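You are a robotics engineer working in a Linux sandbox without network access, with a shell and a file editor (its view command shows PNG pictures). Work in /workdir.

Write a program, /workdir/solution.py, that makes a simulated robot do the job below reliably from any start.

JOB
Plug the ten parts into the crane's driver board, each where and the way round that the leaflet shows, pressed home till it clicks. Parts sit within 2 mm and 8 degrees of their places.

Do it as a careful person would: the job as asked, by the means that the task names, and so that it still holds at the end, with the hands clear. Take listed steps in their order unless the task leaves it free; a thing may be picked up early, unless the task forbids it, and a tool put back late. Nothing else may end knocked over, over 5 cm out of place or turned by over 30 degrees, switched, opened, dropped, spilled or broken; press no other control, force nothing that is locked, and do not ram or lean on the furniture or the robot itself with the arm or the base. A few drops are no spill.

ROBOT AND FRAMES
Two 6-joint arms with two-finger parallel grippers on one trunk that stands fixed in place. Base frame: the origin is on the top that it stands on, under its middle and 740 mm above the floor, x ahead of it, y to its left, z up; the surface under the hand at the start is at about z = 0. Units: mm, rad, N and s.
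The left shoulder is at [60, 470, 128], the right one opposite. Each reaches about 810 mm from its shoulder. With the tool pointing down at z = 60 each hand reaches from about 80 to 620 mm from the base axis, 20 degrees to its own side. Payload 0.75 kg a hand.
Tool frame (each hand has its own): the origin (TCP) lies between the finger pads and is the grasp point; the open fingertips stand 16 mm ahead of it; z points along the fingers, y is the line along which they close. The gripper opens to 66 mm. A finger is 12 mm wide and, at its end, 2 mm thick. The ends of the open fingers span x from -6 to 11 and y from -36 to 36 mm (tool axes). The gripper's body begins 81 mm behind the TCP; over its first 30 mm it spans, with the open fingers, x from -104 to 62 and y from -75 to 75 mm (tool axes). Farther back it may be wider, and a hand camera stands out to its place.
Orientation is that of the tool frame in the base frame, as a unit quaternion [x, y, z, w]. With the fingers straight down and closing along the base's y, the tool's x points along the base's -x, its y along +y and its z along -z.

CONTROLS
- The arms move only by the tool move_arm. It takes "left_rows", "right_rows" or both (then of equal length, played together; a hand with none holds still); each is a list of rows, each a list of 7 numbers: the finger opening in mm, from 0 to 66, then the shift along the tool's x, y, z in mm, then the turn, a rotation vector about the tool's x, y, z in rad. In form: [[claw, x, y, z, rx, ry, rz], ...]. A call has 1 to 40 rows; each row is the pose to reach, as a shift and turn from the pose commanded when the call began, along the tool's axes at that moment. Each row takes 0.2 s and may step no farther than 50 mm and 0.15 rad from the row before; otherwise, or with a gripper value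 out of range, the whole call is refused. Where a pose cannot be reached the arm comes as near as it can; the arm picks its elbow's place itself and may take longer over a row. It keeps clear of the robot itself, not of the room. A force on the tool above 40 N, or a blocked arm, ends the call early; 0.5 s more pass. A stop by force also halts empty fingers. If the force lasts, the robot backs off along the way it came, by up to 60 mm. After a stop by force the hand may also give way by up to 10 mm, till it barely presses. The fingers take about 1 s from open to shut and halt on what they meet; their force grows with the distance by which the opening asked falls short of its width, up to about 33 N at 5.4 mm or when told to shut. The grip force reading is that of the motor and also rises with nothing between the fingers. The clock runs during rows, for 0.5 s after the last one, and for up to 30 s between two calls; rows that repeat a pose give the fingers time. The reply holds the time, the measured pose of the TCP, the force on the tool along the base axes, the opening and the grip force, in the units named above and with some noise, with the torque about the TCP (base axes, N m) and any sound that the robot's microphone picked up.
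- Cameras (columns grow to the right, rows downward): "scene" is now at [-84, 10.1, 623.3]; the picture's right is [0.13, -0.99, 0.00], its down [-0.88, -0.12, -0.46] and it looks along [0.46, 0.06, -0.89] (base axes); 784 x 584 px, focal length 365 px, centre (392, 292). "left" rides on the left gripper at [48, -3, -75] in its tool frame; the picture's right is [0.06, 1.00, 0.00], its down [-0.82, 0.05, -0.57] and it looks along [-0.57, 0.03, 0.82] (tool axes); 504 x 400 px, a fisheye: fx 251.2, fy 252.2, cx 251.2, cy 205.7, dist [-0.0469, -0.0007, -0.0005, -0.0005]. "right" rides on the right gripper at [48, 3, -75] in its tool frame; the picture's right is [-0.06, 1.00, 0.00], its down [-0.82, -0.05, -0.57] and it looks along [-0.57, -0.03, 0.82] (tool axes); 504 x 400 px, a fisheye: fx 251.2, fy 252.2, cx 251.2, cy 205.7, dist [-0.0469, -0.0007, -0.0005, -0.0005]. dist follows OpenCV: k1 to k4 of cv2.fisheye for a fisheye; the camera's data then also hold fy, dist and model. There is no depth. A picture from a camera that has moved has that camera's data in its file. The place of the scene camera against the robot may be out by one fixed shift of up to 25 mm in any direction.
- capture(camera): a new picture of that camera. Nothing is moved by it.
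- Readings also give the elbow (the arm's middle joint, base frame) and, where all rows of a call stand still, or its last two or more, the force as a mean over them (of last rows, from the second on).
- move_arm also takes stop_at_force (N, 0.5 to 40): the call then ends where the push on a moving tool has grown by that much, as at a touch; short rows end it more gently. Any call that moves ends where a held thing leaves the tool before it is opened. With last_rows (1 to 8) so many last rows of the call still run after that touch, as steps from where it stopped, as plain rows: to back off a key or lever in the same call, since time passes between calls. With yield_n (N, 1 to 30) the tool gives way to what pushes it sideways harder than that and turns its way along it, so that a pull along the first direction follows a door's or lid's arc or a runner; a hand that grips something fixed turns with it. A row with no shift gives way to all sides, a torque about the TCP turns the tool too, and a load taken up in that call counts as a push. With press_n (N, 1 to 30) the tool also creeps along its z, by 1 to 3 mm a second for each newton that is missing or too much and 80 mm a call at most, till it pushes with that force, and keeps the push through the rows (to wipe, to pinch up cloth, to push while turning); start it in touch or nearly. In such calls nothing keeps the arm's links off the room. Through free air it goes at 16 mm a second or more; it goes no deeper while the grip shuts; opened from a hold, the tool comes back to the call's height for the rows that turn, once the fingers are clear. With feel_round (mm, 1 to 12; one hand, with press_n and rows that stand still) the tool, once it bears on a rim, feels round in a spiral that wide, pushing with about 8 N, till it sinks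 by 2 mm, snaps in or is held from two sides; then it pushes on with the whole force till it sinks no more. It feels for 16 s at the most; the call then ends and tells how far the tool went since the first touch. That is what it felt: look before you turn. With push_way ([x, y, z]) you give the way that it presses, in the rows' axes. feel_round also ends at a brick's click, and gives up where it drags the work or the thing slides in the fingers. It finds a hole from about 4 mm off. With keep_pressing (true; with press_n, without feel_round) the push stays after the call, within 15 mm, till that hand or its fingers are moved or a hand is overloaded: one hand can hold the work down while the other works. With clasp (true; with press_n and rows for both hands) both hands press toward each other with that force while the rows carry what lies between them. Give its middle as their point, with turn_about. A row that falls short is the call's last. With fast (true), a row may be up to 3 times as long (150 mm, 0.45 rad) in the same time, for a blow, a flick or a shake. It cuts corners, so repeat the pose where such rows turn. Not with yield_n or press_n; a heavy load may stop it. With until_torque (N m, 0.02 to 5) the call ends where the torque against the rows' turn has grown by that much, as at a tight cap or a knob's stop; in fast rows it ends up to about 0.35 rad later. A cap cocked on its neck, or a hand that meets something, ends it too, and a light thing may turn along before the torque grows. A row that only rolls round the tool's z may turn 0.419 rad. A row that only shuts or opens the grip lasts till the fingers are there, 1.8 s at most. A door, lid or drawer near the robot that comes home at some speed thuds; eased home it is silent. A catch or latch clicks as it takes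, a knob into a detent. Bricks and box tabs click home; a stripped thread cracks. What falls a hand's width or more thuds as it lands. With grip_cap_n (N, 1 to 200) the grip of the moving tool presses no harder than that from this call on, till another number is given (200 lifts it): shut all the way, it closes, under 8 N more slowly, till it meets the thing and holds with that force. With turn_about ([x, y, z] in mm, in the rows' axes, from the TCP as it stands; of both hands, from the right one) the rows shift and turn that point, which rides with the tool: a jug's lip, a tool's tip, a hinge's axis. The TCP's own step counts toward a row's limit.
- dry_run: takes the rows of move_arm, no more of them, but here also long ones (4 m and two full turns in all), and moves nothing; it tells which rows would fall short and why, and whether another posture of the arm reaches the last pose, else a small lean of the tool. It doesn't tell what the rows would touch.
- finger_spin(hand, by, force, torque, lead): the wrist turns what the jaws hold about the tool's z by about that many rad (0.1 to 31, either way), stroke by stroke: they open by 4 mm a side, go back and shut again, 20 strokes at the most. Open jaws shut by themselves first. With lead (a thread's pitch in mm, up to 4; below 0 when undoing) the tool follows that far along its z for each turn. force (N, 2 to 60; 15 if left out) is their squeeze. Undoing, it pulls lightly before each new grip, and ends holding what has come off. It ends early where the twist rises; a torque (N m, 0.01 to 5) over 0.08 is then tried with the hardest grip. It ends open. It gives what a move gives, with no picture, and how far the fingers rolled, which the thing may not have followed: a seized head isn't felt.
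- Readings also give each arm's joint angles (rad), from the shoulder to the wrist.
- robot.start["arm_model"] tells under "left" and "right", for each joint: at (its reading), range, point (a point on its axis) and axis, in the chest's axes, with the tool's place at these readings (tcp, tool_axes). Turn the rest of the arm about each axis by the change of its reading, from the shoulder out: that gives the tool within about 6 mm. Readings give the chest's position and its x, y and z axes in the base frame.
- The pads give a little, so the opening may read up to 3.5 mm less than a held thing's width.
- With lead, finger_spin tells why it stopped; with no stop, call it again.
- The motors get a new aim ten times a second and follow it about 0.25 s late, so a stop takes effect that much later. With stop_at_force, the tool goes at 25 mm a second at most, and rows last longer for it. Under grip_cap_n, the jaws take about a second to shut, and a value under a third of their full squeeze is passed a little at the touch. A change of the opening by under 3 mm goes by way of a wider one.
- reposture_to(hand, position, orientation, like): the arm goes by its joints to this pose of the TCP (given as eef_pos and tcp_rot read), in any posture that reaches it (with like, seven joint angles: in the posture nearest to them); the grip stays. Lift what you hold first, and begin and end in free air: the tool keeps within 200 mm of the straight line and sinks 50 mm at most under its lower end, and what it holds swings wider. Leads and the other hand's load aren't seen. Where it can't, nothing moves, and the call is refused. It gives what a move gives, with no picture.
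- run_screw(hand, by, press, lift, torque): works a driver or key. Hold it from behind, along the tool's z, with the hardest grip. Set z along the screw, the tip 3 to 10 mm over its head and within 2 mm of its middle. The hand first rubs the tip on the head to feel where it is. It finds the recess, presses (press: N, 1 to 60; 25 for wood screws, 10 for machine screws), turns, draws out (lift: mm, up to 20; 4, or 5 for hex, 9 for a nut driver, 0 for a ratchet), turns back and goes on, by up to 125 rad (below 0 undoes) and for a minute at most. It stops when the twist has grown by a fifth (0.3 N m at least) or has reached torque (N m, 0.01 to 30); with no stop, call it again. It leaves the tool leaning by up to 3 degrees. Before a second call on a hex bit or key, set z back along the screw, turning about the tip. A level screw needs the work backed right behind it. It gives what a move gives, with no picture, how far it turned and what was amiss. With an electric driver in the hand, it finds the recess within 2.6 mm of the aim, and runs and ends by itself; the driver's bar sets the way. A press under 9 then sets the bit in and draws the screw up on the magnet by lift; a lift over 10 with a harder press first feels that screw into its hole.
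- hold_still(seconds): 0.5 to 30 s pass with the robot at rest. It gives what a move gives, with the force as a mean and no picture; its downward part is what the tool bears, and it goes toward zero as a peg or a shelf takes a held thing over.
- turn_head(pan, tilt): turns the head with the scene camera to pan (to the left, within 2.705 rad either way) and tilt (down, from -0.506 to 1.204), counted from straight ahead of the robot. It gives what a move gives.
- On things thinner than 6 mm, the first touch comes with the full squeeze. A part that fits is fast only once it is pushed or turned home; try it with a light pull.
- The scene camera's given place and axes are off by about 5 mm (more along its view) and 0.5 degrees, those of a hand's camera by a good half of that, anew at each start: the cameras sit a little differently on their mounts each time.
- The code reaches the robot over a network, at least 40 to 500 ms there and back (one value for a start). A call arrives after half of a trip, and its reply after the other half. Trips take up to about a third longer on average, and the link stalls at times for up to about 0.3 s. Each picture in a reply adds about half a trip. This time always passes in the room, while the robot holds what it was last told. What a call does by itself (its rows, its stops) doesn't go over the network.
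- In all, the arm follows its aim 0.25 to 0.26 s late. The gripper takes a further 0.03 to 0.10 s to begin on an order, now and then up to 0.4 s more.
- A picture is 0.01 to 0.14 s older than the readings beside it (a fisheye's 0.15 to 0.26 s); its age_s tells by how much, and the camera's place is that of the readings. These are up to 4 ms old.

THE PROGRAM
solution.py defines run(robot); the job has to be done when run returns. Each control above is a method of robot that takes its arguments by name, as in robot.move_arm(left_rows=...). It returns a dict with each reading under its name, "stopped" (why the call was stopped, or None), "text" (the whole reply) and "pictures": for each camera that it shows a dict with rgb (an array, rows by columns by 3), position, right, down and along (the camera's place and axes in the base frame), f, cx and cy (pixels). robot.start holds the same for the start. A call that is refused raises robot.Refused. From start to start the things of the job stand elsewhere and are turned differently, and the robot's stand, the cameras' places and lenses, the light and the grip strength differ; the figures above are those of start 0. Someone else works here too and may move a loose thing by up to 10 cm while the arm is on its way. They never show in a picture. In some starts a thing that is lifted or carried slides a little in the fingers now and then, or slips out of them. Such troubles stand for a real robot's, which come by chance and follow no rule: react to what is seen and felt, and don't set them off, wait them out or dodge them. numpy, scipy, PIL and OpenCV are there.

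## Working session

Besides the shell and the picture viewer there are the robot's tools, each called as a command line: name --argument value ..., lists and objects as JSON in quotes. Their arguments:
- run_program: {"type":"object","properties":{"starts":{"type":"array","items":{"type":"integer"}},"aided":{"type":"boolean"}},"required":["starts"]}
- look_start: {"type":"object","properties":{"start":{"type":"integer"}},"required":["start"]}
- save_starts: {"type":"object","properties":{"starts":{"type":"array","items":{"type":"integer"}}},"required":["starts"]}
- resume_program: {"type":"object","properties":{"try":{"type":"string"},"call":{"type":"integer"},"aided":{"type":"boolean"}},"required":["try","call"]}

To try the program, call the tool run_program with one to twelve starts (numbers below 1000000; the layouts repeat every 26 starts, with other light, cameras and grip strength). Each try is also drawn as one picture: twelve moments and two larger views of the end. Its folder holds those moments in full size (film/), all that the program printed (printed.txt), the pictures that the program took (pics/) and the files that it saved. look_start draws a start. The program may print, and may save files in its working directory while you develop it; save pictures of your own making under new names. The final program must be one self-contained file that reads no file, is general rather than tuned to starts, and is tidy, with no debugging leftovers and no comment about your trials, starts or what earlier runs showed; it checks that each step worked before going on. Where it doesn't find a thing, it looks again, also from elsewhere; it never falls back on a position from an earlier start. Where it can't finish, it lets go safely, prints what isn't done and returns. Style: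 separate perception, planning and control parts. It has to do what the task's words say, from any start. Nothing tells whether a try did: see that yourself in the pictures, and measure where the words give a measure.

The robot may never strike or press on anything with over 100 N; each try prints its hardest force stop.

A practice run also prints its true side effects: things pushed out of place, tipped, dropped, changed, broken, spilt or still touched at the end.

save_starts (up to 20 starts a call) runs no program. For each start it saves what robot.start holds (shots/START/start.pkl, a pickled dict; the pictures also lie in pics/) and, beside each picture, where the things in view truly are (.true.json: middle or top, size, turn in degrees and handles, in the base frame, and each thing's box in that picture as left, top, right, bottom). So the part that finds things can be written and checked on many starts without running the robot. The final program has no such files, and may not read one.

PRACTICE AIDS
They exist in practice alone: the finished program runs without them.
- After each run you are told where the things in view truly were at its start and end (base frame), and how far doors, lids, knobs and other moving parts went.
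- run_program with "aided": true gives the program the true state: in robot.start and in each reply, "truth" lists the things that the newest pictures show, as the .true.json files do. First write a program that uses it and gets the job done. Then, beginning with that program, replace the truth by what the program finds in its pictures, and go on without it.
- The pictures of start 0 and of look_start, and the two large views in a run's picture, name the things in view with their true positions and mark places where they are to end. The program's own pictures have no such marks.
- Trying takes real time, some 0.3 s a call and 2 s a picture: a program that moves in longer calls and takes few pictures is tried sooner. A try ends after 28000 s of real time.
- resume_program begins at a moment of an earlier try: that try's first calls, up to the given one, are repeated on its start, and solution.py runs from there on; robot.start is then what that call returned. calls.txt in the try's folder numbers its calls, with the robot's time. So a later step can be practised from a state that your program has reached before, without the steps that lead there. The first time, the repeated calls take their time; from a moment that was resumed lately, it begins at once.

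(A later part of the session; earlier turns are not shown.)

```bash
cd /workdir && cat src/24_parts.py
```

```text
# ---- A part from close by --------------------------------------------------------------

FAINT, CLEAR = 0.21, 0.29  # levels of evidence()
MISTAKEN_FOR = {SHORT_PLUG: (LONG_PLUG,), LONG_PLUG: (SHORT_PLUG,), AMPLIFIER: (DISPLAY, PROCESSOR),
                FUSE: (DISPLAY,), KNOB: (AMPLIFIER,)}
TINT_BINS = 48
TINT_GRID = np.stack(np.meshgrid(*[np.linspace(-1, 1, 2 * TINT_BINS + 1)] * 2), -1)


def tint_density(tints, own):
    """How likely tints are on a surface of its own tint, which gloss may pale."""
    strength = norm(np.array(own))
    if strength < 0.1:
        return np.exp(-0.5 * (norm(tints - own) / 0.07) ** 2) * 12
    along = tints @ unit(np.array(own))
    across = tints @ unit(np.array([-own[1], own[0]]))
    paling = np.interp(along / strength, (0.1, 0.3, 0.6, 0.8, 1.25, 1.5), (0, 0.15, 0.5, 1, 1, 0))
    return np.exp(-0.5 * (across / 0.08) ** 2) * paling * 8


def edge_profiles(image, pixels, normals, reach):
    """Offsets along the normals, in half pixels, and the image's values there."""
    offsets = np.arange(-2 * reach - 4, 2 * reach + 5) / 2
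    lines = pixels[:, None] + offsets[:, None] * normals[:, None]
    aside = normals[:, None, ::-1] * [0.7, -0.7]
    return offsets, (sample(image, lines + aside) + sample(image, lines - aside)) / 2


def strongest_steps(offsets, steps, merit):
    """For each profile the offset, size and merit of the best local maximum of its steps."""
    peaks = (steps[:, 1:-1] >= steps[:, :-2]) & (steps[:, 1:-1] > steps[:, 2:])
    merit = merit[:, 1:-1] * peaks
    rows, best = np.arange(len(steps)), merit.argmax(1)
    fine = peak_offset(*(steps[rows, best + k] for k in range(3)))
    return offsets[best + 1] + fine / 2, steps[rows, best + 1], merit[rows, best]


class PartView:
    """The piece of a picture round one part, and how each pixel suits the part's looks.

    Poses are given in any frame in which `camera` is the camera's pose.
    """

    FINE = 3  # drawing cells per pixel

    def __init__(self, picture, camera, kind, near, slack=10):
        self.picture, self.kind, self.to_camera = picture, kind, invert(camera)
        middle = apply(self.to_camera, near)
        self.scale = picture.focal[0] / norm(middle)
        half = self.scale * (kind.shape.radius + slack) + 6
        size = np.array(picture.rgb.shape[1::-1])
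        self.origin = np.clip(picture.pixels(middle) - half, 0, size - 16).astype(int)
        end = np.clip(picture.pixels(middle) + half, self.origin + 16, size).astype(int)
        window = np.s_[self.origin[1]:end[1], self.origin[0]:end[0]]
        self.rgb = picture.rgb[window].astype(np.float32)
        self.open = picture.hidden[window] == 0
        self.suits = self._suits() * self.open
        self.grain = self._grain() * self.open if kind is KNOB else None
        self.body = (self.suits[BODY] + self.open) / 2
        self.layers = np.dstack([cv2.GaussianBlur(self.rgb, (0, 0), 0.5), self.body]).astype(np.float32)

    def _suits(self):
        soft = cv2.GaussianBlur(self.rgb, (0, 0), 0.7)
        tints, light = tint(soft), soft.max(2)
        rim = np.ones(light.shape, bool)
        inset = min(light.shape) // 7
        rim[inset:-inset, inset:-inset] = False
        twin = rim & (tint_density(tints, self.kind.tint) > 3.5)
        if self.kind is not KNOB and twin.sum() < 0.2 * rim.sum():
            rim &= ~grown(twin, 3)
        cells = np.rint((tints + 1) * TINT_BINS).astype(int)
        around = np.zeros(TINT_GRID.shape[:2], np.float32)
        np.add.at(around, (cells[rim][:, 1], cells[rim][:, 0]), TINT_BINS ** 2 / rim.sum())
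        around = 0.9 * cv2.GaussianBlur(around, (0, 0), 1.2) + 0.1 * cv2.GaussianBlur(around, (0, 0), 3)
        around = around[cells[..., 1], cells[..., 0]] + 0.15
        body, tab, grey = (1 - around / (around + tint_density(tints, own))
                           for own in (self.kind.tint, FUSE.tint, KNOB.tint))
        level = np.percentile(light[rim], 70)
        ripple = np.abs(light - cv2.medianBlur(light.astype(np.uint8), 7)) / (light + 30)
        busy = ramp(cv2.GaussianBlur(ripple, (0, 0), 1.5), 0.012, 0.05)
        if self.kind is KNOB:  # its bare metal mirrors the grey room above and, dimly, the floor
            dim = ramp(light / (cv2.morphologyEx(light, cv2.MORPH_CLOSE, disc(26 * self.scale)) + 1), 0.88, 0.7)
            grey = np.maximum(grey, dim * ramp(norm(tints - KNOB.tint), 0.14, 0.07))
            body, metal = np.maximum(grey, 0.55 * dim), 1.1 * np.maximum(grey, dim) - 0.45
            dark = ramp(light / (cv2.morphologyEx(light, cv2.MORPH_CLOSE, disc(9 * self.scale)) + 1), 0.9, 0.6)
            dark = 2.5 * dark - 0.8
        else:
            metal = 0.7 * np.maximum(grey, busy * (1 - body)) - 0.25
            dark = np.maximum(ramp(light / level, 0.55, 0.25), 0.7 * grey) * (1 - body)
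        return np.array([0 * body, 2 * body - 1, metal, 1.1 * dark - 0.5, metal,
                         1.3 * busy - 0.5, 2 * tab - 1], np.float32)

    def _grain(self):
        """How clearly fine stripes run at each pixel, as a complex number of twice their normal's angle."""
        light = cv2.GaussianBlur(self.rgb.mean(2), (0, 0), 0.6)
        down, right = np.gradient((light - cv2.medianBlur(np.rint(light).astype(np.uint8), 7)) / (light + 30))
        doubled = (right + 1j * down) ** 2
        doubled /= np.abs(doubled) + 0.013 ** 2
        return cv2.GaussianBlur(doubled.real, (0, 0), 1) + 1j * cv2.GaussianBlur(doubled.imag, (0, 0), 1)

    def _suits_at(self, part):
        """How each pixel suits each look, with any ribs running as they do in that pose."""
        if self.grain is None:
            return self.suits
        foot, head = self.picture.pixels(apply(self.to_camera @ part, [0 * Z, 10 * Z]))
        suits = self.suits.copy()
        suits[RIBS] -= 3 * np.real(self.grain * np.exp(-2j * heading(head - foot)))
        return suits

    def draw(self, part):
        """The look of each pixel if the part has that pose."""
        in_camera = self.to_camera @ part
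        pieces = self.kind.shape.far_to_near(invert(in_camera)[:3, 3])
        corners = self.picture.pixels(apply(in_camera, np.concatenate([p.corners for p in pieces])))
        corners = np.rint(((corners - self.origin) * self.FINE + self.FINE // 2) * 8).astype(np.int32)
        looks = np.zeros(np.multiply(self.open.shape, self.FINE), np.uint8)
        for piece in pieces:
            own, corners = corners[:len(piece.corners)], corners[len(piece.corners):]
            cv2.fillConvexPoly(looks, cv2.convexHull(own), piece.look, shift=3)
        return looks[self.FINE // 2::self.FINE, self.FINE // 2::self.FINE]

    def cover(self, part):
        """How well the looks of that pose suit the picture, in square mm."""
        return np.take_along_axis(self._suits_at(part), self.draw(part)[None], 0).sum() / self.scale ** 2

    def area(self, part):
        return (1 + np.sum((self.draw(part) != AIR) & self.open)) / self.scale ** 2

    def moved(self, part, pixels=(0, 0), rise=0.0):
        """The part so much higher, where it shows so many pixels aside."""
        camera, middle = invert(self.to_camera), self.kind.middle(part)
        ray = camera[:3, :3] @ self.picture.rays(self.picture.pixels(apply(self.to_camera, middle)) + pixels)
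        return shifted(part, camera[:3, 3] + ray * (middle[2] + rise - camera[2, 3]) / ray[2] - middle)

    def slide(self, part):
        """The part moved sideways, at its height, to where it suits best; and its cover there."""
        looks, suits = self.draw(part), self._suits_at(part)
        x, y, width, height = cv2.boundingRect(np.ascontiguousarray(looks))
        if width == 0:
            return part, -np.inf
        looks = looks[y:y + height, x:x + width]
        cover = sum(cv2.matchTemplate(suits[look], (looks == look).astype(np.float32), cv2.TM_CCORR)
                    for look in np.unique(looks) if look != AIR)
        _, best, _, at = cv2.minMaxLoc(cover)
        return self.moved(part, np.subtract(at, (x, y))), best / self.scale ** 2

    def edges(self, part, reach):
        """Seeks the part's edges in the picture.

        Returns how far each was found from its place (pixels), how that changes with a nudge of
        the part, a weight, and the clarity of the edge.
        """
        shape, in_camera = self.kind.shape, self.to_camera @ part
        index, front = shape.visible_edges(invert(in_camera)[:3, 3])
        pixels, motion = self.picture.motion(in_camera, shape.points[index])
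        along = np.einsum("nij,nj->ni", motion[..., :3], shape.along[index])
        normals = unit(along[:, ::-1] * [1, -1])
        rates = np.einsum("ni,nij->nj", normals, motion)
        widths = np.where(front, np.abs(np.einsum("nj,nfj->nf", rates[:, :3], shape.extents[index])), 99).min(1)
        local = pixels - self.origin
        sides = sample(np.ascontiguousarray(self.draw(part)), local[:, None] + [[-1.3], [1.3]] * normals[:, None],
                       cv2.INTER_NEAREST)
        crease = front.all(1)
        weight = np.where(crease, 0.7 * (widths > 3), np.where((widths > 0.7) & (widths < 3.5), 0.5, 1))
        weight *= np.where(np.isin(sides, (BODY, RIBS)).any(1), 1, 0.6 * ~crease) * (sides != PINS).all(1).clip(0.4)
        weight *= np.minimum(norm(along) / self.scale + 0.2, 1) * self.picture.shows(pixels)

        offsets, values = edge_profiles(self.layers, local, normals, reach)
        colour, body = values[..., :3], values[..., 3]
        steps = norm(colour[:, 4:-2] - colour[:, 2:-4])
        relative = steps / (colour[:, 3:-3].max(2) + 40)
        wanted = (sides == BODY) + 0.5 * (sides == RIBS)
        fitting = (1 - np.abs(body[:, :-6] - wanted[:, :1])) * (1 - np.abs(body[:, 6:] - wanted[:, 1:]))
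        nearness = np.exp(-0.5 * (offsets[3:-3] / reach) ** 2)
        clarity = relative / (relative + 0.06) * (0.25 + 0.75 * np.sqrt(fitting.clip(0)))
        miss, _, merit = strongest_steps(offsets[3:-3], steps, clarity * nearness)
        return miss, rates, weight, merit

    def edge_match(self, part):
        """How well each bit of the part's edges shows where that pose has it, and its weight."""
        miss, _, weight, clarity = self.edges(part, 1.5)
        return clarity * np.exp(-(miss / 0.9) ** 2), weight + 1e-9

    def score(self, part):
        """How well the pose explains the picture, by area and by edges, in square mm."""
        match, weight = self.edge_match(part)
        return self.cover(part) + 3 * weight @ (match - 0.2)

    def own_colour(self):
        """The square mm that have the colour of the part's body."""
        return np.sum(self.suits[BODY] > 0.5) / self.scale ** 2


def fit_part(views, part, pull, reaches=(5, 3, 2, 1.5)):
    """Refines a part's pose on its edges. `pull(pose)` gives residuals of what else is known."""
    for reach in reaches:
        miss, rates, weight, clarity = map(np.concatenate, zip(*(v.edges(part, reach) for v in views)))
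        known = pull(part)
        known_rates = np.array([pull(part @ nudge(1e-4 * axis)) - known for axis in np.eye(6)]).T * 1e4
        damping = np.diag([0.3] * 3 + [6.0] * 3)
        step = np.zeros(6)
        for spread in (reach, reach / 2, reach / 3, reach / 4):
            trust = weight * clarity / np.hypot(1, (miss - rates @ step) / spread)
            step = np.linalg.lstsq(np.r_[rates * trust[:, None], known_rates, damping],
                                   np.r_[miss * trust, -known, np.zeros(6)], rcond=None)[0]
        part = part @ nudge(step)
    return part


def resting(kind, guess, up, level):
    """The pull toward lying as high as the guess, and with that axis as there to within that angle."""
    return lambda part: np.r_[(part - guess)[:3, :3] @ up / level,
                              kind.middle(part - guess)[2] / (1.5 + 20 * level)]


def staying(kind, part, shifts, turns, axes=EYE):
    """The pull toward a pose, to within those shifts along and turns about the axes."""
    return lambda moved: np.r_[kind.middle(moved - part) @ axes / shifts,
                               rotvec(moved[:3, :3] @ part[:3, :3].T) @ axes / turns]


def mean_score(views, part):
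    return np.mean([view.score(part) for view in views])


def certainty(views, part):
    """The score as a share of the part's area in the pictures."""
    return mean_score(views, part) / np.mean([view.area(part) for view in views])


def evidence(views, part):
    """How clearly the part shows in that pose, going mainly by its edges."""
    edges = np.mean([match @ weight / weight.sum() for match, weight in (view.edge_match(part) for view in views)])
    return edges + 0.1 * certainty(views, part)


def locate_part(views, near, floors):
    """The poses that a part resting or leaning on one of those floors may have, with their scores, best first."""
    def likeliest(ups, count):
        rough = [(*views[0].slide(kind.lying(up, yaw, np.r_[near[:2], floors[0]])), up) for up in ups
                 for yaw in np.arange(0, 360 / (kind.turns if abs(up[2]) == 1 else 1), 15) * DEG]
        rough = [(views[0].moved(part, rise=floor - floors[0]), up) for floor in floors
                 for part, _, up in sorted(rough, key=lambda guess: -guess[1])[:50]]
        chosen = []
        for part, up in sorted(rough, key=lambda guess: -sum(view.cover(guess[0]) for view in views)):
            if len(chosen) < count * len(floors) and all(
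                    kind.apart(part, other) > 25 * DEG or abs(kind.bottom(part) - kind.bottom(other)) > 4
                    for other, _ in chosen):
                chosen.append((part, up))
        return chosen

    def leaning(start, guess, up):
        part = fit_part(views, start, resting(kind, guess, up, 13 * DEG), (5, 4, 3, 2, 1.5))
        return 0.94 * mean_score(views, part), part

    kind, found = views[0].kind, []
    for guess, up in likeliest(kind.ups, 5):
        level = fit_part(views, guess, resting(kind, guess, up, 0.7 * DEG), (5, 3, 2))
        found += [(mean_score(views, level), level), leaning(level, guess, up)]
    found += [leaning(guess, guess, up) for guess, up in likeliest(kind.slants(), 3)]
    found += [leaning(guess, guess, guess[2, :3]) for guess in kind.flipped(max(found, key=FIRST)[1])]
    return sorted(found, key=FIRST, reverse=True)


def identify_part(pictures, kind, near, floors):
    """A loose part's pose and views, and by what share that beats the best other reading.

    The other readings are the same part lying otherwise, and other kinds of part in its place.
    """
    def views_as(sort):
        return [PartView(picture, picture.pose, sort, near, 12) for picture in pictures]

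    views = views_as(kind)
    (best, part), *others = locate_part(views, near, floors)
    rivals = [score for score, other in others if kind.apart(part, other) > 35 * DEG]
    for sort in MISTAKEN_FOR.get(kind, ()):
        rival_views = views_as(sort)
        if min(view.own_colour() for view in rival_views) > 40:
            rivals += [score for score, other in locate_part(rival_views, near, floors)
                       if box_distance(apply(invert(other), kind.middle(part)), sort.shape.low, sort.shape.high) < 3]
    return part, views, (best - max(rivals, default=0)) / max(best, 1)


def relocate_part(picture, kind, part):
    """The pose of a part that should still lie as it did; None if it does not."""
    view = PartView(picture, picture.pose, kind, kind.middle(part), 8)
    pull = staying(kind, part, (3, 3, 0.4), np.array([0.5, 0.5, 3]) * DEG)
    found = max((fit_part([view], start, pull) for start in (part, view.slide(part)[0])), key=view.score)
    trace("hover", kind.middle(found - part), turn_angle(part, found) / DEG, evidence([view], found), part=found, kind=kind)  # dev
    return found if evidence([view], found) > FAINT else None


def neighbours_of(views, part):
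    """Boxes round the other small things near a part: what stands out in all its pictures."""
    kind, odd, own = views[0].kind, 1, True
    middle = kind.middle(part)
    for picture in (view.picture for view in views):
        table = TableView(picture, middle[:2] - 80, middle[:2] + 79, kind.bottom(part) + 5)
        outline = picture.on_level(picture.pixels(apply(invert(picture.pose) @ part, kind.shape.corners)),
                                   table.places[0, 0, 2])
        cells = np.rint((outline - table.places[0, 0])[:, 1::-1] / table.CELL).astype(np.int32)
        behind = grown(cv2.fillConvexPoly(np.zeros(table.odd.shape, np.uint8), cv2.convexHull(cells), 1), 5)
        odd, own = np.minimum(odd, np.where(behind | ~table.seen, 1, table.odd)), own & (behind | ~table.seen)
    return table.small_things(odd * ~own)


def squared(kind, part):
    """The pose in the hand that a part takes as the fingers shut on it."""
    closing = max(np.r_[part[:3, :2].T, -part[:3, :2].T], key=lambda axis: axis[1])
    waist = apply(part, Z * kind.waist)
    return shifted(turned(part, swing(closing, Y), waist), -waist * Y)


def locate_held(picture, mount, kind, expected, carried):
    """The pose in the hand of a gripped part; None if it clearly sits another way round.

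    A part that has been carried may have sunk in the fingers.
    """
    def reading(start, shifts, turn, handicap=0.0):
        pull = staying(kind, start, shifts, np.array([0.7, turn, 1]) * DEG, swing(Z, down))
        part = fit_part([view], start, pull)
        return certainty([view], part) - handicap, part

    view = PartView(picture, mount, kind, kind.middle(expected), 9)
    down = unit(-(mount @ invert(picture.pose))[:3, 2] * (1, 0, 1))
    readings = [reading(expected, (0.5, 0.5, 0.3), 1) if carried else reading(expected, (1.5, 1, 0.6), 2)]
    readings += [reading(shifted(expected, down * drop), (0.15, 0.5, 3), 1, 0.025) for drop in (2, 5, 8) if carried]
    sure, held = max(readings, key=FIRST)
    others = [view.slide(turned(held, rot(Y * turn * DEG), kind.middle(held))) for turn in range(45, 316, 15)]
    otherwise, other = max((reading(shifted(part, kind.middle(held - part) * Y), (3, 1, 2), 6)
                            for part, _ in sorted(others, key=lambda guess: -guess[1])[:4]), key=FIRST)
    trace("  readings", readings[0][0], sure, otherwise, evidence([view], held), evidence([view], other))  # dev
    if otherwise > max(sure + 0.2, 0.5) and evidence([view], other) > max(CLEAR, evidence([view], held) + 0.05):
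        return None
    return held if evidence([view], held) > FAINT else expected


def judge_seat(picture, kind, seat):
    """Whether a part looks as if it sits home in its seat, and whether it looks turned about."""
    def reading(way_round):
        pull = staying(kind, way_round, (0.5, 0.5, 3), np.array([3, 3, 2]) * DEG)
        return max((fit_part([view], shifted(way_round, Z * lift), pull) for lift in (0, 3, 6)), key=view.score)

    view = PartView(picture, picture.pose, kind, kind.middle(seat), 8)
    part = reading(seat)
    sure = certainty([view], part)
    turned_about = kind.turns == 1 and certainty([view], reading(seat @ HALF_TURN)) > max(sure + 0.1, 0.3)
    trace("seat", (part - seat)[:3, 3], turn_angle(part, seat) / DEG, sure, certainty([view], reading(seat @ HALF_TURN)), part=part, kind=kind)  # dev
    return sure > 0.15 and abs((part - seat)[2, 3]) < 2.5 and turn_angle(part, seat) < 7 * DEG, turned_about
```

```bash
cd /workdir && cat src/00_head.py src/40_arm.py src/41_handling.py
```

```text
"""Plug the ten parts into the crane's driver board, in the leaflet's order.

The file has five parts:
  geometry     small helpers for poses
  models       the shapes of the parts, the board and the hand, and the arm's kinematics
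  perception   finding the board, the parts and the fingers in pictures; calibration
  planning     clearance checks, grasps, and regrasps for parts that lie the wrong way
  control      arm motion, picking, placing, plugging, and the job as a whole
Lengths are in mm and angles in rad. A pose is a 4 x 4 matrix; `a_in_b` maps a's points to b.
"""
import base64
import contextlib
import itertools
import operator
import re
import zlib
from dataclasses import dataclass

import cv2
import numpy as np
from scipy.spatial.transform import Rotation

cv2.setNumThreads(1)

# ======================================================================================
# Geometry
# ======================================================================================

DEG = np.pi / 180
EYE = np.eye(3)
X, Y, Z = EYE
HALF_TURN = np.diag([-1.0, -1.0, 1.0, 1.0])
FIRST = operator.itemgetter(0)


def rot(vector):
    """The rotation matrix of a rotation vector."""
    return cv2.Rodrigues(np.asarray(vector, float))[0]


def rots(axis, angles):
    """The rotation matrices of an array of angles about one axis."""
    angles, along = np.asarray(angles)[..., None, None], np.outer(axis, axis)
    return along + np.cos(angles) * (EYE - along) + np.sin(angles) * (rot(axis * np.pi / 2) - along)


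def rotvec(matrix):
    return Rotation.from_matrix(matrix[:3, :3]).as_rotvec()


def turn_angle(a, b):
    """The angle between the orientations of two poses or rotation matrices."""
    return np.arccos(np.clip((np.sum(a[:3, :3] * b[:3, :3]) - 1) / 2, -1, 1))


def pose(turn=EYE, shift=(0, 0, 0)):
    out = np.eye(4)
    out[:3, :3], out[:3, 3] = turn, shift
    return out


def invert(frame):
    return pose(frame[:3, :3].T, -frame[:3, :3].T @ frame[:3, 3])


def apply(frame, points):
    return np.asarray(points) @ frame[:3, :3].T + frame[:3, 3]


def shifted(frame, shift):
    return pose(frame[:3, :3], frame[:3, 3] + shift)


def turned(frame, turn, about):
    """A pose turned about a point, both given in the outer frame."""
    return pose(turn, about - turn @ about) @ frame


def nudge(step):
    """The pose of a six-vector: shift, then rotation vector."""
    return pose(rot(step[3:6]), step[:3])


def difference(a, b):
    """The six-vector that takes pose a to pose b, in a's axes."""
    step = invert(a) @ b
    return np.r_[step[:3, 3], rotvec(step)]


def norm(vectors):
    return np.sqrt(np.sum(np.square(vectors), -1))


def unit(vectors):
    return vectors / (norm(vectors)[..., None] + 1e-12)


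def swing(a, b):
    """The least rotation that takes direction a to direction b."""
    axis = np.cross(a, b)
    if norm(axis) < 1e-6:
        axis = 1e-9 * np.cross(a, EYE[np.argmin(np.abs(a))])
    return rot(axis / norm(axis) * np.arctan2(norm(axis), a @ b))


def heading(vectors):
    return np.arctan2(vectors[..., 1], vectors[..., 0])


def wrap(angle):
    return (angle + np.pi) % (2 * np.pi) - np.pi


def box_corners(low, high):
    return np.array(list(itertools.product(*zip(low, high))), float)


def box_distance(points, low, high):
    """Signed distance from points to an axis-aligned box."""
    beyond = np.maximum(low - points, points - high)
    return norm(np.maximum(beyond, 0)) + np.minimum(beyond.max(-1), 0)


def peak_offset(before, at, after):
    """Where between its neighbours a sampled maximum lies."""
    return np.clip(0.5 * (before - after) / np.minimum(before - 2 * at + after, -1e-9), -1, 1)


# ======================================================================================
# Control
# ======================================================================================

class Setback(Exception):
    """A step did not work."""


@dataclass
class Load:
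    """A part in a hand."""
    kind: Kind
    width: float
    pose: np.ndarray  # in the tool's frame
    source: np.ndarray  # the tool's pose when it was gripped


class Arm:
    """One arm with its gripper and camera. Poses are true ones, by way of the calibration.

    Each joint sags under its aim and sticks until the aim is off by more than its friction. The
    aims allow for both, and for a bias that is learnt from where each move ends.
    """

    FRICTION = np.array([2, 16, 6.5, 1.5, 3, 1.5]) * 1e-3  # rad
    STIFFNESS = np.array([100, 265, 227, 15, 40, 10]) * 1e3  # N mm per rad
    WEIGHTS = np.array([11, 6])  # N, as if at the elbow and at the wrist
    SHOULDER = np.eye(6)[1]
    FINE = np.array([False, True, False, True, True, True])  # the joints that do fine work
    ROW_SHIFT, ROW_TURN, ROWS = 46.0, 0.145, 40

    def __init__(self, robot, side, rest):
        self.robot, self.side = robot, side
        self.kinematics = Kinematics(robot.start, side)
        self.bias, self.load = np.zeros(6), None
        self.clicks = 0  # parts heard to snap in, less those heard to pop out
        self._read(robot.start)
        self.aim, self.opening = self._aim_for(self.q, 0), WIDE_OPEN
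        self.gains = white_balance(robot.start["pictures"][side])
        camera = Picture(robot.start["pictures"][side]).read_pose
        self.model = Calibration(self.kinematics, invert(self.kinematics.forward(self.q)) @ camera)
        self.rest = self.kinematics.inverse(rest)

    def _read(self, reply):
        turn = Rotation.from_quat(reply[f"{self.side}_tcp_rot"]).as_matrix()
        self.q = self.kinematics.inverse(pose(turn, reply[f"{self.side}_eef_pos"]))
        self.width = reply[f"{self.side}_grip_width"]
        for heard in re.findall(r"heard:(.*)", reply["text"]):
            self.clicks += heard.count("snap") - heard.count("pop")

    @property
    def tool(self):
        return self.model.tool(self.q)

    def look(self):
        picture = Picture(self.robot.capture(camera=self.side)["pictures"][self.side], self.gains)
        picture.pose = self.model.tool(self.model.joints_of(picture)) @ self.model.mount
        picture.hidden = finger_mask(picture, self.model.mount, self.width)
        return picture

    def _steps(self, aims, pace):
        """The aims with as many between them as keeps each row within its limits."""
        steps = [self.aim]
        for goal in aims:
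            count, longest = 1, np.inf
            while longest > 1:
                between = np.linspace(steps[-1], goal, count + 1)
                tools = [self.kinematics.forward(q) for q in between]
                longest = max(max(norm((a - b)[:3, 3]) / self.ROW_SHIFT, turn_angle(a, b) / self.ROW_TURN)
                              for a, b in zip(tools, tools[1:])) / pace
                count = int(np.ceil(count * longest))
            steps += list(between[1:])
        return steps[1:]

    def _rows(self, aims):
        origin = self.kinematics.forward(self.aim)
        rows = [[float(self.opening), *difference(origin, self.kinematics.forward(q)).tolist()] for q in aims]
        return {f"{self.side}_rows": rows}

    def play(self, aims, pace=1.0, rest=0):
        """Sends the joints' aims along a path, and holds the last for so many rows."""
        steps = self._steps([*aims, *[aims[-1]] * rest], pace)
        for first in range(0, len(steps), self.ROWS):
            some = steps[first:first + self.ROWS]
            try:
                reply = self.robot.move_arm(**self._rows(some))
            except self.robot.Refused as refusal:
                raise Setback(refusal) from None
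            self._read(reply)
            self.aim = some[-1]
            if reply["stopped"] or "out of reach" in reply["text"]:
                self._aim_afresh(reply[f"{self.side}_joint angles"])
            if reply["stopped"]:
                raise Setback(reply["stopped"])

    def _aim_afresh(self, angles):
        """After a move that was cut short, makes the pose where the arm stands its aim again."""
        self.aim, self.bias, tool = self.q, np.zeros(6), self.kinematics.forward(self.q)
        with contextlib.suppress(self.robot.Refused):
            self._read(self.robot.reposture_to(
                hand=self.side, position=tool[:3, 3].tolist(), like=list(angles),
                orientation=Rotation.from_matrix(tool[:3, :3]).as_quat().tolist()))

    def may_follow(self, path):
        """Whether the robot, which guards against meeting itself, would let the arm go through those postures."""
        aims = [self._aim_for(q, 0) for q in path]
        steps = next(steps for steps in (self._steps(aims, 1.3 ** n) for n in itertools.count()) if len(steps) <= self.ROWS)
        try:
            reply = self.robot.dry_run(**self._rows(steps))
        except self.robot.Refused:
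            return False
        trace("dry", len(path), self.model.tool(path[-1])[:3, 3], reply["text"][:150])  # dev
        return "fall short" not in reply["text"]

    def _aim_for(self, q, way):
        """The aims that bring joints to q as they move that way, or that let them rest there."""
        elbow, wrist = (self.kinematics.links(q)[:2] - self.kinematics.shoulder) @ rot(Z * q[0])[:, 0]
        sag = np.r_[0, self.WEIGHTS @ (elbow, wrist), self.WEIGHTS[1] * (wrist - elbow), 0, 0, 0] / self.STIFFNESS
        return q - sag + self.bias + np.clip(way / 0.002, -1, 1) * self.FRICTION

    def _learn(self, shortfall):
        self.bias = np.clip(self.bias + 0.65 * np.clip(shortfall, -0.015, 0.015), -0.025, 0.025)

    def follow(self, path, pace=1.0, rest=0):
        """Goes through postures, having first taken up the joints' slack."""
        moves = [(q, way) for q, way in zip(path, np.diff([self.q, *path], axis=0)) if np.any(way)]
        if moves:
            self.play([self._aim_for(*move) for move in [(self.q, moves[0][1])] + moves], pace, rest)
        if np.abs(path[-1] - self.q).max() > 0.07:
            self.aim = self._aim_for(self.q, 0)
            raise Setback(f"the {self.side} arm did not get where it was sent")
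        if rest or pace < 0.5:
            self._learn(path[-1] - self.q)

    def glide(self, tool, pace=0.4, rest=0):
        """Goes to a pose nearby in a straight line."""
        start, way = self.tool, difference(self.tool, tool)
        shares = np.linspace(0, 1, 2 + int(norm(way[:3]) / (self.ROW_SHIFT * pace)))[1:]
        self.follow([self.model.joints(start @ nudge(share * way)) for share in shares], pace, rest)

    def _rates(self, q, point):
        """How a point of the tool moves, and the tool turns about the vertical, with each joint."""
        tool = self.model.tool(q)
        return np.array([np.r_[apply(moved - tool, point), rotvec(moved @ invert(tool))[2]]
                         for moved in map(self.model.tool, q + 1e-4 * np.eye(6))]).T * 1e4

    def _fine_posture(self, tool, point, height, start=None):
        """The posture, reached by the fine joints, with the tool's point so high over its place."""
        q = np.array(self.q if start is None else start)
        for _ in range(2):
            now = self.model.tool(q)
            way = np.r_[apply(tool - now, point) + Z * height, rotvec(tool @ invert(now))[2]] * (1, 1, 1, 100)
            rates = self._rates(q, point)[:, self.FINE] * np.c_[[1, 1, 1, 100]]
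            q[self.FINE] += np.linalg.solve(rates.T @ rates + 15 ** 2 * np.eye(4), rates.T @ way)
        return q

    def lower(self, tool, point, height, hop=None):
        """Sinks till the tool's point is so high over its place in that pose, and gives its offset.

        Below that place it may come to bear on something. With `hop` it first rises that high.
        """
        def aim(level, way):
            return np.where(self.FINE, self._aim_for(self._fine_posture(tool, point, level), way), self.aim)

        down = self._fine_posture(tool, point, -2) - self._fine_posture(tool, point, 0)
        start, aims = apply(self.tool - tool, point)[2], []
        if hop is not None:
            start = hop - 1
            lifted = aim(hop, -down) - 0.004 * self.SHOULDER
            aims = [np.where(self.SHOULDER, lifted, self.aim), lifted, lifted, aim(start, down)]
        levels = np.linspace(start, height, 2 + int(abs(start - height) / 3))[1:]
        self.play(aims + [aim(level, down) for level in levels])
        offset = apply(self.tool - tool, point)
        self._learn(self._fine_posture(tool, point, height if height > 0 else min(offset[2], 1)) - self.q)
        trace("    lower", height, offset, rotvec(self.tool @ invert(tool)) / DEG, (self.bias * 1e3).round(), ((self.aim - self._aim_for(self.q, 0)) * 1e3).round())  # dev
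        return offset

    def approach(self, tool, point, heights):
        """Comes down over a pose: first with all joints, then in fine steps through those heights."""
        for above in (6, 4, 2):
            over = self.model.tool(self._fine_posture(tool, point, heights[0] + above, self.model.joints(tool)))
            self.glide(over, 0.3)
            trace("    glide", apply(self.tool - over, point), rotvec(self.tool @ invert(tool)) / DEG, (self.bias * 1e3).round())  # dev
            if norm(apply(self.tool - over, point)[:2]) < 2 and turn_angle(self.tool, over) < 0.8 * DEG:
                break
        for height in heights:
            self.lower(tool, point, height)

    def press(self, point, force):
        """Pushes a point of the tool straight down with about that force."""
        self.play([self._aim_for(self.q, self.SHOULDER) - self._rates(self.q, point)[2] * force / self.STIFFNESS], 0.15)

    def grip(self, opening):
        self.opening = min(opening, WIDE_OPEN)
        self.play([self.aim], rest=1)


# ---- Moving about and looking ----------------------------------------------------------

class Station:
    """The robot at its bench: both arms, what is known round them, and safe travel."""

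    def __init__(self, robot):
        self.robot, self.bench, self.finder = robot, Bench(), BoardFinder()
        self.gains = white_balance(robot.start["pictures"]["scene"])
        self.arms = {"left": Arm(robot, "left", pose(facing(-0.4), (290, 380, 150))),
                     "right": Arm(robot, "right", pose(facing(0.6), (280, -350, 200)))}

    def other(self, arm):
        return self.arms["right" if arm.side == "left" else "left"]

    def fixed_blocks(self, arm):
        """What the arm must never touch, the other hand at its rest included."""
        hand = self.other(arm).model.tool(self.other(arm).rest)
        return self.bench.fixed_blocks() + [(hand, np.array([-105, -78, -240]), np.array([65, 78, 20]))]

    def room(self, arm):
        return Room(self.fixed_blocks(arm) + self.bench.loose_blocks())

    @property
    def clicks(self):
        return sum(arm.clicks for arm in self.arms.values())

    def arm_for(self, place):
        """The arm to look at a place with: the one on the board's side, if it reaches."""
        left, right = self.arms.values()
        reach = [norm((place - arm.kinematics.shoulder)[:2]) for arm in (left, right)]
        return left if reach[0] < max(575, reach[1]) else right

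    def _paths(self, arm, goal):
        hand = hand_points(max(arm.width, arm.opening), arm.load and apply(arm.load.pose, arm.load.kind.shape.corners))
        return plan_paths(self.room(arm), arm.model, hand, arm.q, goal, arm.rest)

    def _permitted_path(self, arm, goal):
        """One of the best ways to a posture that the robot itself has nothing against, or None."""
        return next(filter(arm.may_follow, itertools.islice(self._paths(arm, goal), 4)), None)

    @staticmethod
    def _near_mast(arm, q):
        return norm(arm.model.tool(q)[:2, 3]) < 240

    def admits(self, arm, q):
        """Whether the arm may take a posture. Near the mast the robot is asked."""
        if not self._near_mast(arm, q):
            return True
        self.park(self.other(arm))
        return self._permitted_path(arm, q) is not None

    def travel(self, arm, goal, rest=2):
        """Takes an arm to a posture, with the other one out of the way."""
        if goal is not arm.rest:
            self.park(self.other(arm))
        path = self._permitted_path(arm, goal) if self._near_mast(arm, goal) or self._near_mast(arm, arm.q) else None
        arm.follow(path or next(self._paths(arm, goal)), 1.0, rest)

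    def park(self, *arms):
        for arm in arms:
            if np.abs(arm.q - arm.rest).max() > 0.1:
                self.travel(arm, arm.rest, rest=0)

    def survey(self):
        """Looks over the table with the scene camera. Gives the board's rough pose, or None."""
        self.park(*self.arms.values())
        self.bench.survey(Picture(self.robot.capture(camera="scene")["pictures"]["scene"], self.gains))
        return rough_board(self.bench.view.picture)

    def catch_up(self):
        """Surveys the table, and measures the board anew if it has been moved."""
        seen, board = self.survey(), self.bench.board
        if seen is not None and (norm((seen - board)[:2, 3]) > 20 or abs(seen[:3, 0] @ board[:3, 1]) > 6 * DEG):
            self.find_board([seen, seen @ HALF_TURN])
            self.survey()

    def find_board(self, guesses):
        """Looks for the board from above, near those poses, and tells if it is there."""
        picture = self.look_at(self.arms["left"], guesses[0][:3, 3], 220)
        found = picture and self._read_board(picture, guesses)[0]
        if found:
            board = picture.pose @ found[0]
            if norm(apply(board - self.bench.board, box_corners(*PLATE))).max() > 3:
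                self.bench.board, self.bench.bare = board, None
            trace("find_board", board[:3, 3], self.bench.bare is None)  # dev
        return bool(found)

    def _read_board(self, picture, guesses):
        """The board's measurement (or None) in a picture from a hand, and the guess that it bears out."""
        (rough, _), guess = max(((self.finder.search(picture, invert(picture.pose) @ guess), guess)
                                 for guess in guesses), key=lambda option: option[0][1])
        found = self.finder.measure(picture, rough)
        return found if found and len(found[1]) > 8 else None, guess

    def look_at(self, arm, target, distance, earlier=()):
        """A picture of the target from another side than the earlier ones, or None."""
        eyes = [picture.pose[:3, 3] for picture in earlier]
        postures = plan_views(self.room(arm), arm.model, target, distance, eyes)
        goal = next((q for q in postures if self.admits(arm, q)), None)
        if goal is None:
            return None
        if not arm.load:
            arm.opening = WIDE_OPEN
        self.travel(arm, goal)
        return arm.look()

    def get_ready(self):
        """Clears the view, finds the board and calibrates both arms on it."""
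        for arm in self.arms.values():
            arm.follow([arm.rest])
        bench = self.bench
        for pan, tilt in ((0.4, 1.0), (-0.2, 1.0), (0.1, 0.85), (0.1, 1.1)):
            bench.board = seen = self.survey()
            if seen is not None:
                break
            self.robot.turn_head(pan=pan, tilt=tilt)
        else:
            raise Setback("the driver board is not in sight")
        bench.survey(bench.view.picture)
        self._calibrate(self.arms["left"], False)
        bench.board = self.arms["left"].model.board
        bench.add_landmark(seen[:3, 3], bench.board[:3, 3])
        bench.survey(bench.view.picture)
        self._calibrate(self.arms["right"], True)

    def _calibrate(self, arm, board_is_known):
        model = arm.model
        model.reset(self.bench.board, board_is_known)
        for count in (8, 14):
            for q in plan_calibration(self.room(arm), model, arm.q, count):
                self.travel(arm, q)
                picture = arm.look()
                ways_round = [model.board] + [model.board @ HALF_TURN] * (not board_is_known and not model.views)
                found, board = self._read_board(picture, ways_round)
                if found:
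                    if not model.views:
                        model.reset(board, board_is_known)
                    model.add_view(picture, *found[1:])
                    trace("cal", arm.side, len(found[1]), model.misfit())  # dev
                    if model.misfit() > 1:
                        raise Setback("the views of the board do not agree")
            if len(model.views) >= 5:
                return
        raise Setback(f"the {arm.side} camera cannot read the board")
```

```bash
cd /workdir && cat src/42_seek.py src/43_pick.py src/25_bench.py
```

```text
# ---- Finding a part --------------------------------------------------------------------

@dataclass
class Find:
    """A loose part as one arm has seen it."""
    kind: Kind
    arm: Arm
    pose: np.ndarray

    @property
    def middle(self):
        return self.kind.middle(self.pose)


class Seeker:
    """Finds loose parts: roughly with the scene camera, then exactly with a hand's camera."""

    CLOSE, FAR, TRAILS = 140, 280, 6

    def __init__(self, station):
        self.station, self.bench = station, station.bench

    def find(self, kind):
        """A loose part of that kind, or None. After each false trail the table is surveyed anew."""
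        tried = []
        for _ in range(self.TRAILS):
            self.station.catch_up()
            place = next(self._untried(self.bench.sightings(kind), tried), None)
            if place is None:
                break
            if found := self.examine(kind, place):
                if norm(found.middle - place) < 35:
                    self.bench.add_landmark(place, found.middle)
                return found
        return self._sweep(kind)

    def _sweep(self, kind):
        """Seeks a part all over the table with the hands' cameras."""
        tried = []
        for target in np.array([(x, y, 0.0) for y in (40, 210, 380, -130, -300) for x in (150, 320, 490)]):
            picture = self.station.look_at(self.station.arm_for(target), target, self.FAR)
            if picture is not None:
                view, odd = self._flattened(picture, target, 150)
                for place in self._untried([at for at, _ in view.sightings(kind, odd, 0.3)[:2]], tried):
                    if found := self.examine(kind, place):
                        return found
        return None

    @staticmethod
    def _untried(places, tried):
        """Hands out the places that are not yet among those tried, and adds each to them."""
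        for place in places:
            if all(norm(place - other) > 20 for other in tried):
                tried.append(place)
                yield place

    def _flattened(self, picture, place, half):
        view = TableView(picture, place[:2] - half, place[:2] + half - 1e-3, max(place[2], 8))
        return view, view.odd * self.bench.within_reach(view)

    def examine(self, kind, place, doubt=45, arm=None):
        """Looks closely for a part within so many mm of the place. Gives a Find or None."""
        arm = arm or self.station.arm_for(place)
        pictures = [self.station.look_at(arm, place, self.CLOSE)]
        if pictures[0] is None:
            return None
        view, odd = self._flattened(pictures[0], place, 90)
        sightings = [(likeness * np.exp(-0.5 * (norm(at - place) / doubt) ** 2), at)
                     for at, likeness in view.sightings(kind, odd) if norm(at - place) < 1.3 * doubt]
        place = max(sightings, key=FIRST, default=(0, place))[1]
        for _ in range(3):
            picture = self.station.look_at(arm, place, self.CLOSE, pictures)
            pictures = [picture] * (picture is not None) + pictures
            part, views, lead = identify_part(pictures, kind, place, self.bench.floors(place))
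            sure = min(evidence(views, part), certainty(views, part) + 0.15)
            trace("examine", kind.name, arm.side, place, kind.middle(part), part[2, :3], sure, lead, views=views, part=part)  # dev
            if sure < 0.6 * CLEAR or lead < -0.1:
                return None
            place = kind.middle(part)
            if picture is None or (sure > CLEAR and lead > 0.06):
                break
        if sure < CLEAR or lead < 0:
            return None
        self.bench.revise(place, neighbours_of(views, part))
        return Find(kind, arm, part)


# ---- Picking up and putting down -------------------------------------------------------

class Carrier:
    """Grips parts and sets them down."""

    HOVER = 30.0

    def __init__(self, station):
        self.station = station

    def pick(self, found, grasp):
        """Grips and lifts a part, and measures how it sits in the hand."""
        arm, kind = found.arm, found.kind
        arm.opening = WIDE_OPEN
        self.station.travel(arm, arm.model.joints(shifted(found.pose @ grasp.tool, Z * self.HOVER)))
        part = relocate_part(arm.look(), kind, found.pose)
        if part is None:
            raise Setback(f"the {kind.name} is no longer where it was seen")
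        tool = part @ grasp.tool
        if not any(self._straddle(arm, tool, opening, -3 if kind is FUSE else 0)
                   for opening in (grasp.opening, grasp.width + 6, grasp.width + 3)):
            raise Setback(f"the fingers do not get down beside the {kind.name}")
        arm.grip(0)
        self._check_width(arm, kind, grasp.width)
        arm.load = Load(kind, grasp.width, squared(kind, invert(arm.tool) @ part), arm.tool)
        self.inspect(arm, False)
        arm.glide(shifted(arm.tool, Z * 45))

    @staticmethod
    def _straddle(arm, tool, opening, height):
        """Brings the fingers down to a pose, aiming so high over it. Tells if nothing was in their way."""
        if apply(arm.tool - tool, FINGER_TIP)[2] < 25:
            arm.glide(shifted(arm.tool, Z * 8))
        arm.grip(opening)
        arm.approach(tool, FINGER_TIP, (5, 2.5))
        for _ in range(3):
            short = arm.lower(tool, FINGER_TIP, height)[2]
            if short < 2:
                break
            height -= min(short - 1, 3)
        trace("at grasp", difference(tool, arm.tool)[:3], short, opening)  # dev
        return short < 4

    @staticmethod
    def _check_width(arm, kind, width):
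        if not -3.2 < arm.width - width < 1.2:
            raise Setback(f"the {kind.name} is not square in the fingers, which are {arm.width:.0f} mm apart")

    def inspect(self, arm, carried):
        """Measures anew how the load sits in the hand, and gives the picture."""
        load, picture = arm.load, arm.look()
        self._check_width(arm, load.kind, load.width)
        held = locate_held(picture, arm.model.mount, load.kind, load.pose, carried)
        trace("held", arm.width, None if held is None else load.kind.middle(held - load.pose), part=load.pose if held is None else held, expected=load.pose, kind=load.kind, mount=arm.model.mount, carried=carried)  # dev
        if held is None:
            raise Setback(f"the {load.kind.name} does not sit in the fingers as it should")
        load.pose = held
        return picture

    def put_down(self, arm, tool):
        """Lowers the load over that pose of the tool till it bears on the floor, lets go and rises."""
        self.station.travel(arm, arm.model.joints(shifted(tool, Z * self.HOVER)), rest=0)
        arm.approach(tool, FINGER_TIP, (6, 3))
        for height in (-2.5, -5.5, -8.5):
            if arm.lower(tool, FINGER_TIP, height)[2] > height + 1.3:
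                break
        trace("put", (arm.tool - tool)[:3, 3])  # dev
        self.let_go(arm, 12)

    @staticmethod
    def let_go(arm, wider):
        arm.grip(max(arm.width + 1 + wider, arm.opening))
        arm.load = None
        arm.glide(shifted(arm.tool, Z * 40))

    def unload(self, arm):
        """Empties the hand after a setback: a part that is still held goes back onto the table."""
        if arm.load:
            arm.grip(0)
        if arm.load and arm.width > 3:
            arm.glide(shifted(arm.tool, Z * 15))
            self.put_down(arm, self._way_back(arm))
        else:
            self.let_go(arm, RELEASE if arm.opening == 0 else 0)

    def _way_back(self, arm):
        """The tool's pose for laying the load down as it lay: where it came from, unless that is the board."""
        load, bench = arm.load, self.station.bench
        lay = load.source @ load.pose
        foot = np.r_[load.kind.middle(lay)[:2], load.kind.bottom(lay)]
        if bench.is_on_board(foot, BOARD_HALF):
            for spot, _ in bench.free_spots():
                tool = shifted(load.source, spot - foot)
                if arm.kinematics.leeway(arm.model.joints(tool)) > -0.05:
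                    return tool
        return load.source


# ---- What is known of the bench --------------------------------------------------------

class Bench:
    """The places of the board and of everything round it, kept up to date from pictures."""

    def __init__(self):
        self.board, self.mat, self.seated = None, None, []
        self.leaflet, self.heap, self.loose = [], [], []
        self.view, self.odd, self.open = None, None, None
        self.bare = None  # a picture with nothing loose on the board
        self.landmarks = []

    def add_landmark(self, seen, true):
        """Notes where a point of the last survey truly lies, to correct the scene camera."""
        picture = self.view.picture
        ray = unit(seen - picture.pose[:3, 3])
        across = EYE - np.outer(ray, ray)
        self.landmarks.append((across, across @ (true - picture.read_pose[:3, 3])))

    def _camera_shift(self):
        rows, values = zip((0.2 * EYE, 0 * Z), *self.landmarks)
        return np.linalg.lstsq(np.concatenate(rows), np.concatenate(values), rcond=None)[0]

    def survey(self, picture):
        """Takes in a picture from the scene camera, with both arms at rest."""
        picture.pose = shifted(picture.read_pose, self._camera_shift())
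        self.view = view = TableView(picture)
        if self.board is None:
            return
        mat = view.mat()
        self.mat = self.mat if mat is None else mat
        behind, leaflet = view.leaflet(view.pink if self.mat is None else view.covered_by(self.mat_block(), 4))
        cloth, self.heap = view.heap()
        self.leaflet = leaflet or self.leaflet
        self.open = self.within_reach(view) & ~behind & ~grown(cloth, 5)
        self.bare = self.bare or picture
        on_board = view.behind([(self.board, *PLATE)], 10) & ~view.behind(self.in_base(self.seated_blocks()), 5)
        self.odd = np.maximum(view.odd * self.open, view.changed_since(self.bare) * on_board)
        self.loose = view.small_things(view.odd * self.open)

    def sightings(self, kind):
        """Where the last survey suggests such a part, the likeliest place first."""
        eye, places = self.view.picture.pose[:3, 3], []
        for place, _ in self.view.sightings(kind, self.odd):
            higher = place + (eye - place) * BOARD_TOP / (eye - place)[2]
            places.append(higher if self.is_on_board(higher) else place)
        return places

    def within_reach(self, view):
        """The cells of a view, off the board, where a loose part may be sought."""
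        x, y, _ = np.moveaxis(view.places, 2, 0)
        off_robot = (np.hypot(x, y) > 62) & (np.hypot(x - 60, np.abs(y) - 470) > 150)
        return ((x > 20) & (x < 690) & (np.abs(y) < 450) & off_robot
                & ~view.covered_by((self.board, *PLATE), 4) & ~view.behind(self.leaflet, 2))

    def is_on_board(self, place, half=PLATE[1][:2]):
        return np.all(np.abs(apply(invert(self.board), place)[:2]) < half)

    def mat_block(self):
        return self.mat, np.r_[-MAT_HALF, -MAT_TOP], np.r_[MAT_HALF, 0]

    def off_mat(self, places):
        """How far places are outside the mat."""
        if self.mat is None:
            return np.zeros(np.shape(places)[:-1])
        return box_distance(apply(invert(self.mat), places)[..., :2], -MAT_HALF, MAT_HALF)

    def floors(self, place):
        """The heights that the floor has under and round a place, from the lowest."""
        heights = set()
        for point in place + rots(Z, np.arange(8) * 45 * DEG) @ (18 * X):
            if self.is_on_board(point, BOARD_HALF):
                heights |= {BOARD_TOP, BOARD_TOP + 7}
            elif self.is_on_board(point):
                heights |= {BOARD_TOP + PLATE[1][2]}
            else:
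                heights |= {0, MAT_TOP} if self.mat is None else {MAT_TOP * (self.off_mat(point) < 0)}
        return sorted(heights)

    def in_base(self, blocks_on_board):
        return [(self.board @ frame, low, high) for frame, low, high in blocks_on_board]

    def seated_blocks(self):
        return [socket.kind.block(socket.seat()) for socket in self.seated]

    def board_blocks(self):
        """What stands on the board, in the board's frame."""
        return [socket.block() for socket in SOCKETS] + self.seated_blocks()

    def fixed_blocks(self):
        slabs = [(np.eye(4), *PLATE), (np.eye(4), np.r_[-BOARD_HALF, PLATE[1][2]], np.r_[BOARD_HALF, 0])]
        return self.in_base(slabs + self.board_blocks()) + self.leaflet + ROBOT_BLOCKS

    def loose_blocks(self):
        return self.loose + self.heap + ([] if self.mat is None else [self.mat_block()])

    def revise(self, place, neighbours):
        """Replaces the small things round a place by those seen from close by."""
        self.loose = [block for block in self.loose if norm((block[0][:3, 3] - place)[:2]) > 60] + neighbours

    def free_spots(self, count=14):
        """Level, plain and roomy points of the floor between the arms, each with its room."""
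        view = self.view
        plain = cv2.medianBlur(((view.wood | view.pink | view.pale) & self.open).astype(np.uint8), 5) > 0
        plain |= np.abs(self.off_mat(view.places)) < 8
        plain &= self.open & ~opened(self.odd > 0.6, 3)
        room = cv2.distanceTransform(plain.astype(np.uint8), cv2.DIST_L2, 3) * view.CELL
        off = self.off_mat(view.places)
        if self.mat is not None:
            room = np.minimum(room, np.abs(off) + 12)
        x, y, _ = np.moveaxis(view.places, 2, 0)
        merit = np.where(room > 32, np.minimum(room, 60) - np.hypot(x - 270, 1.5 * (y - 20)) / 10, -np.inf)
        merit -= np.maximum(190 - np.hypot(x, y), 0) / 3
        spots = []
        while len(spots) < count and merit.max() > -np.inf:
            at = np.unravel_index(merit.argmax(), merit.shape)
            on_mat = off[at] < 0 if self.mat is not None else not view.wood[at]
            spots.append((np.array([x[at], y[at], MAT_TOP * on_mat]), room[at]))
            merit[np.hypot(x - x[at], y - y[at]) < 55] = -np.inf
        return spots
```

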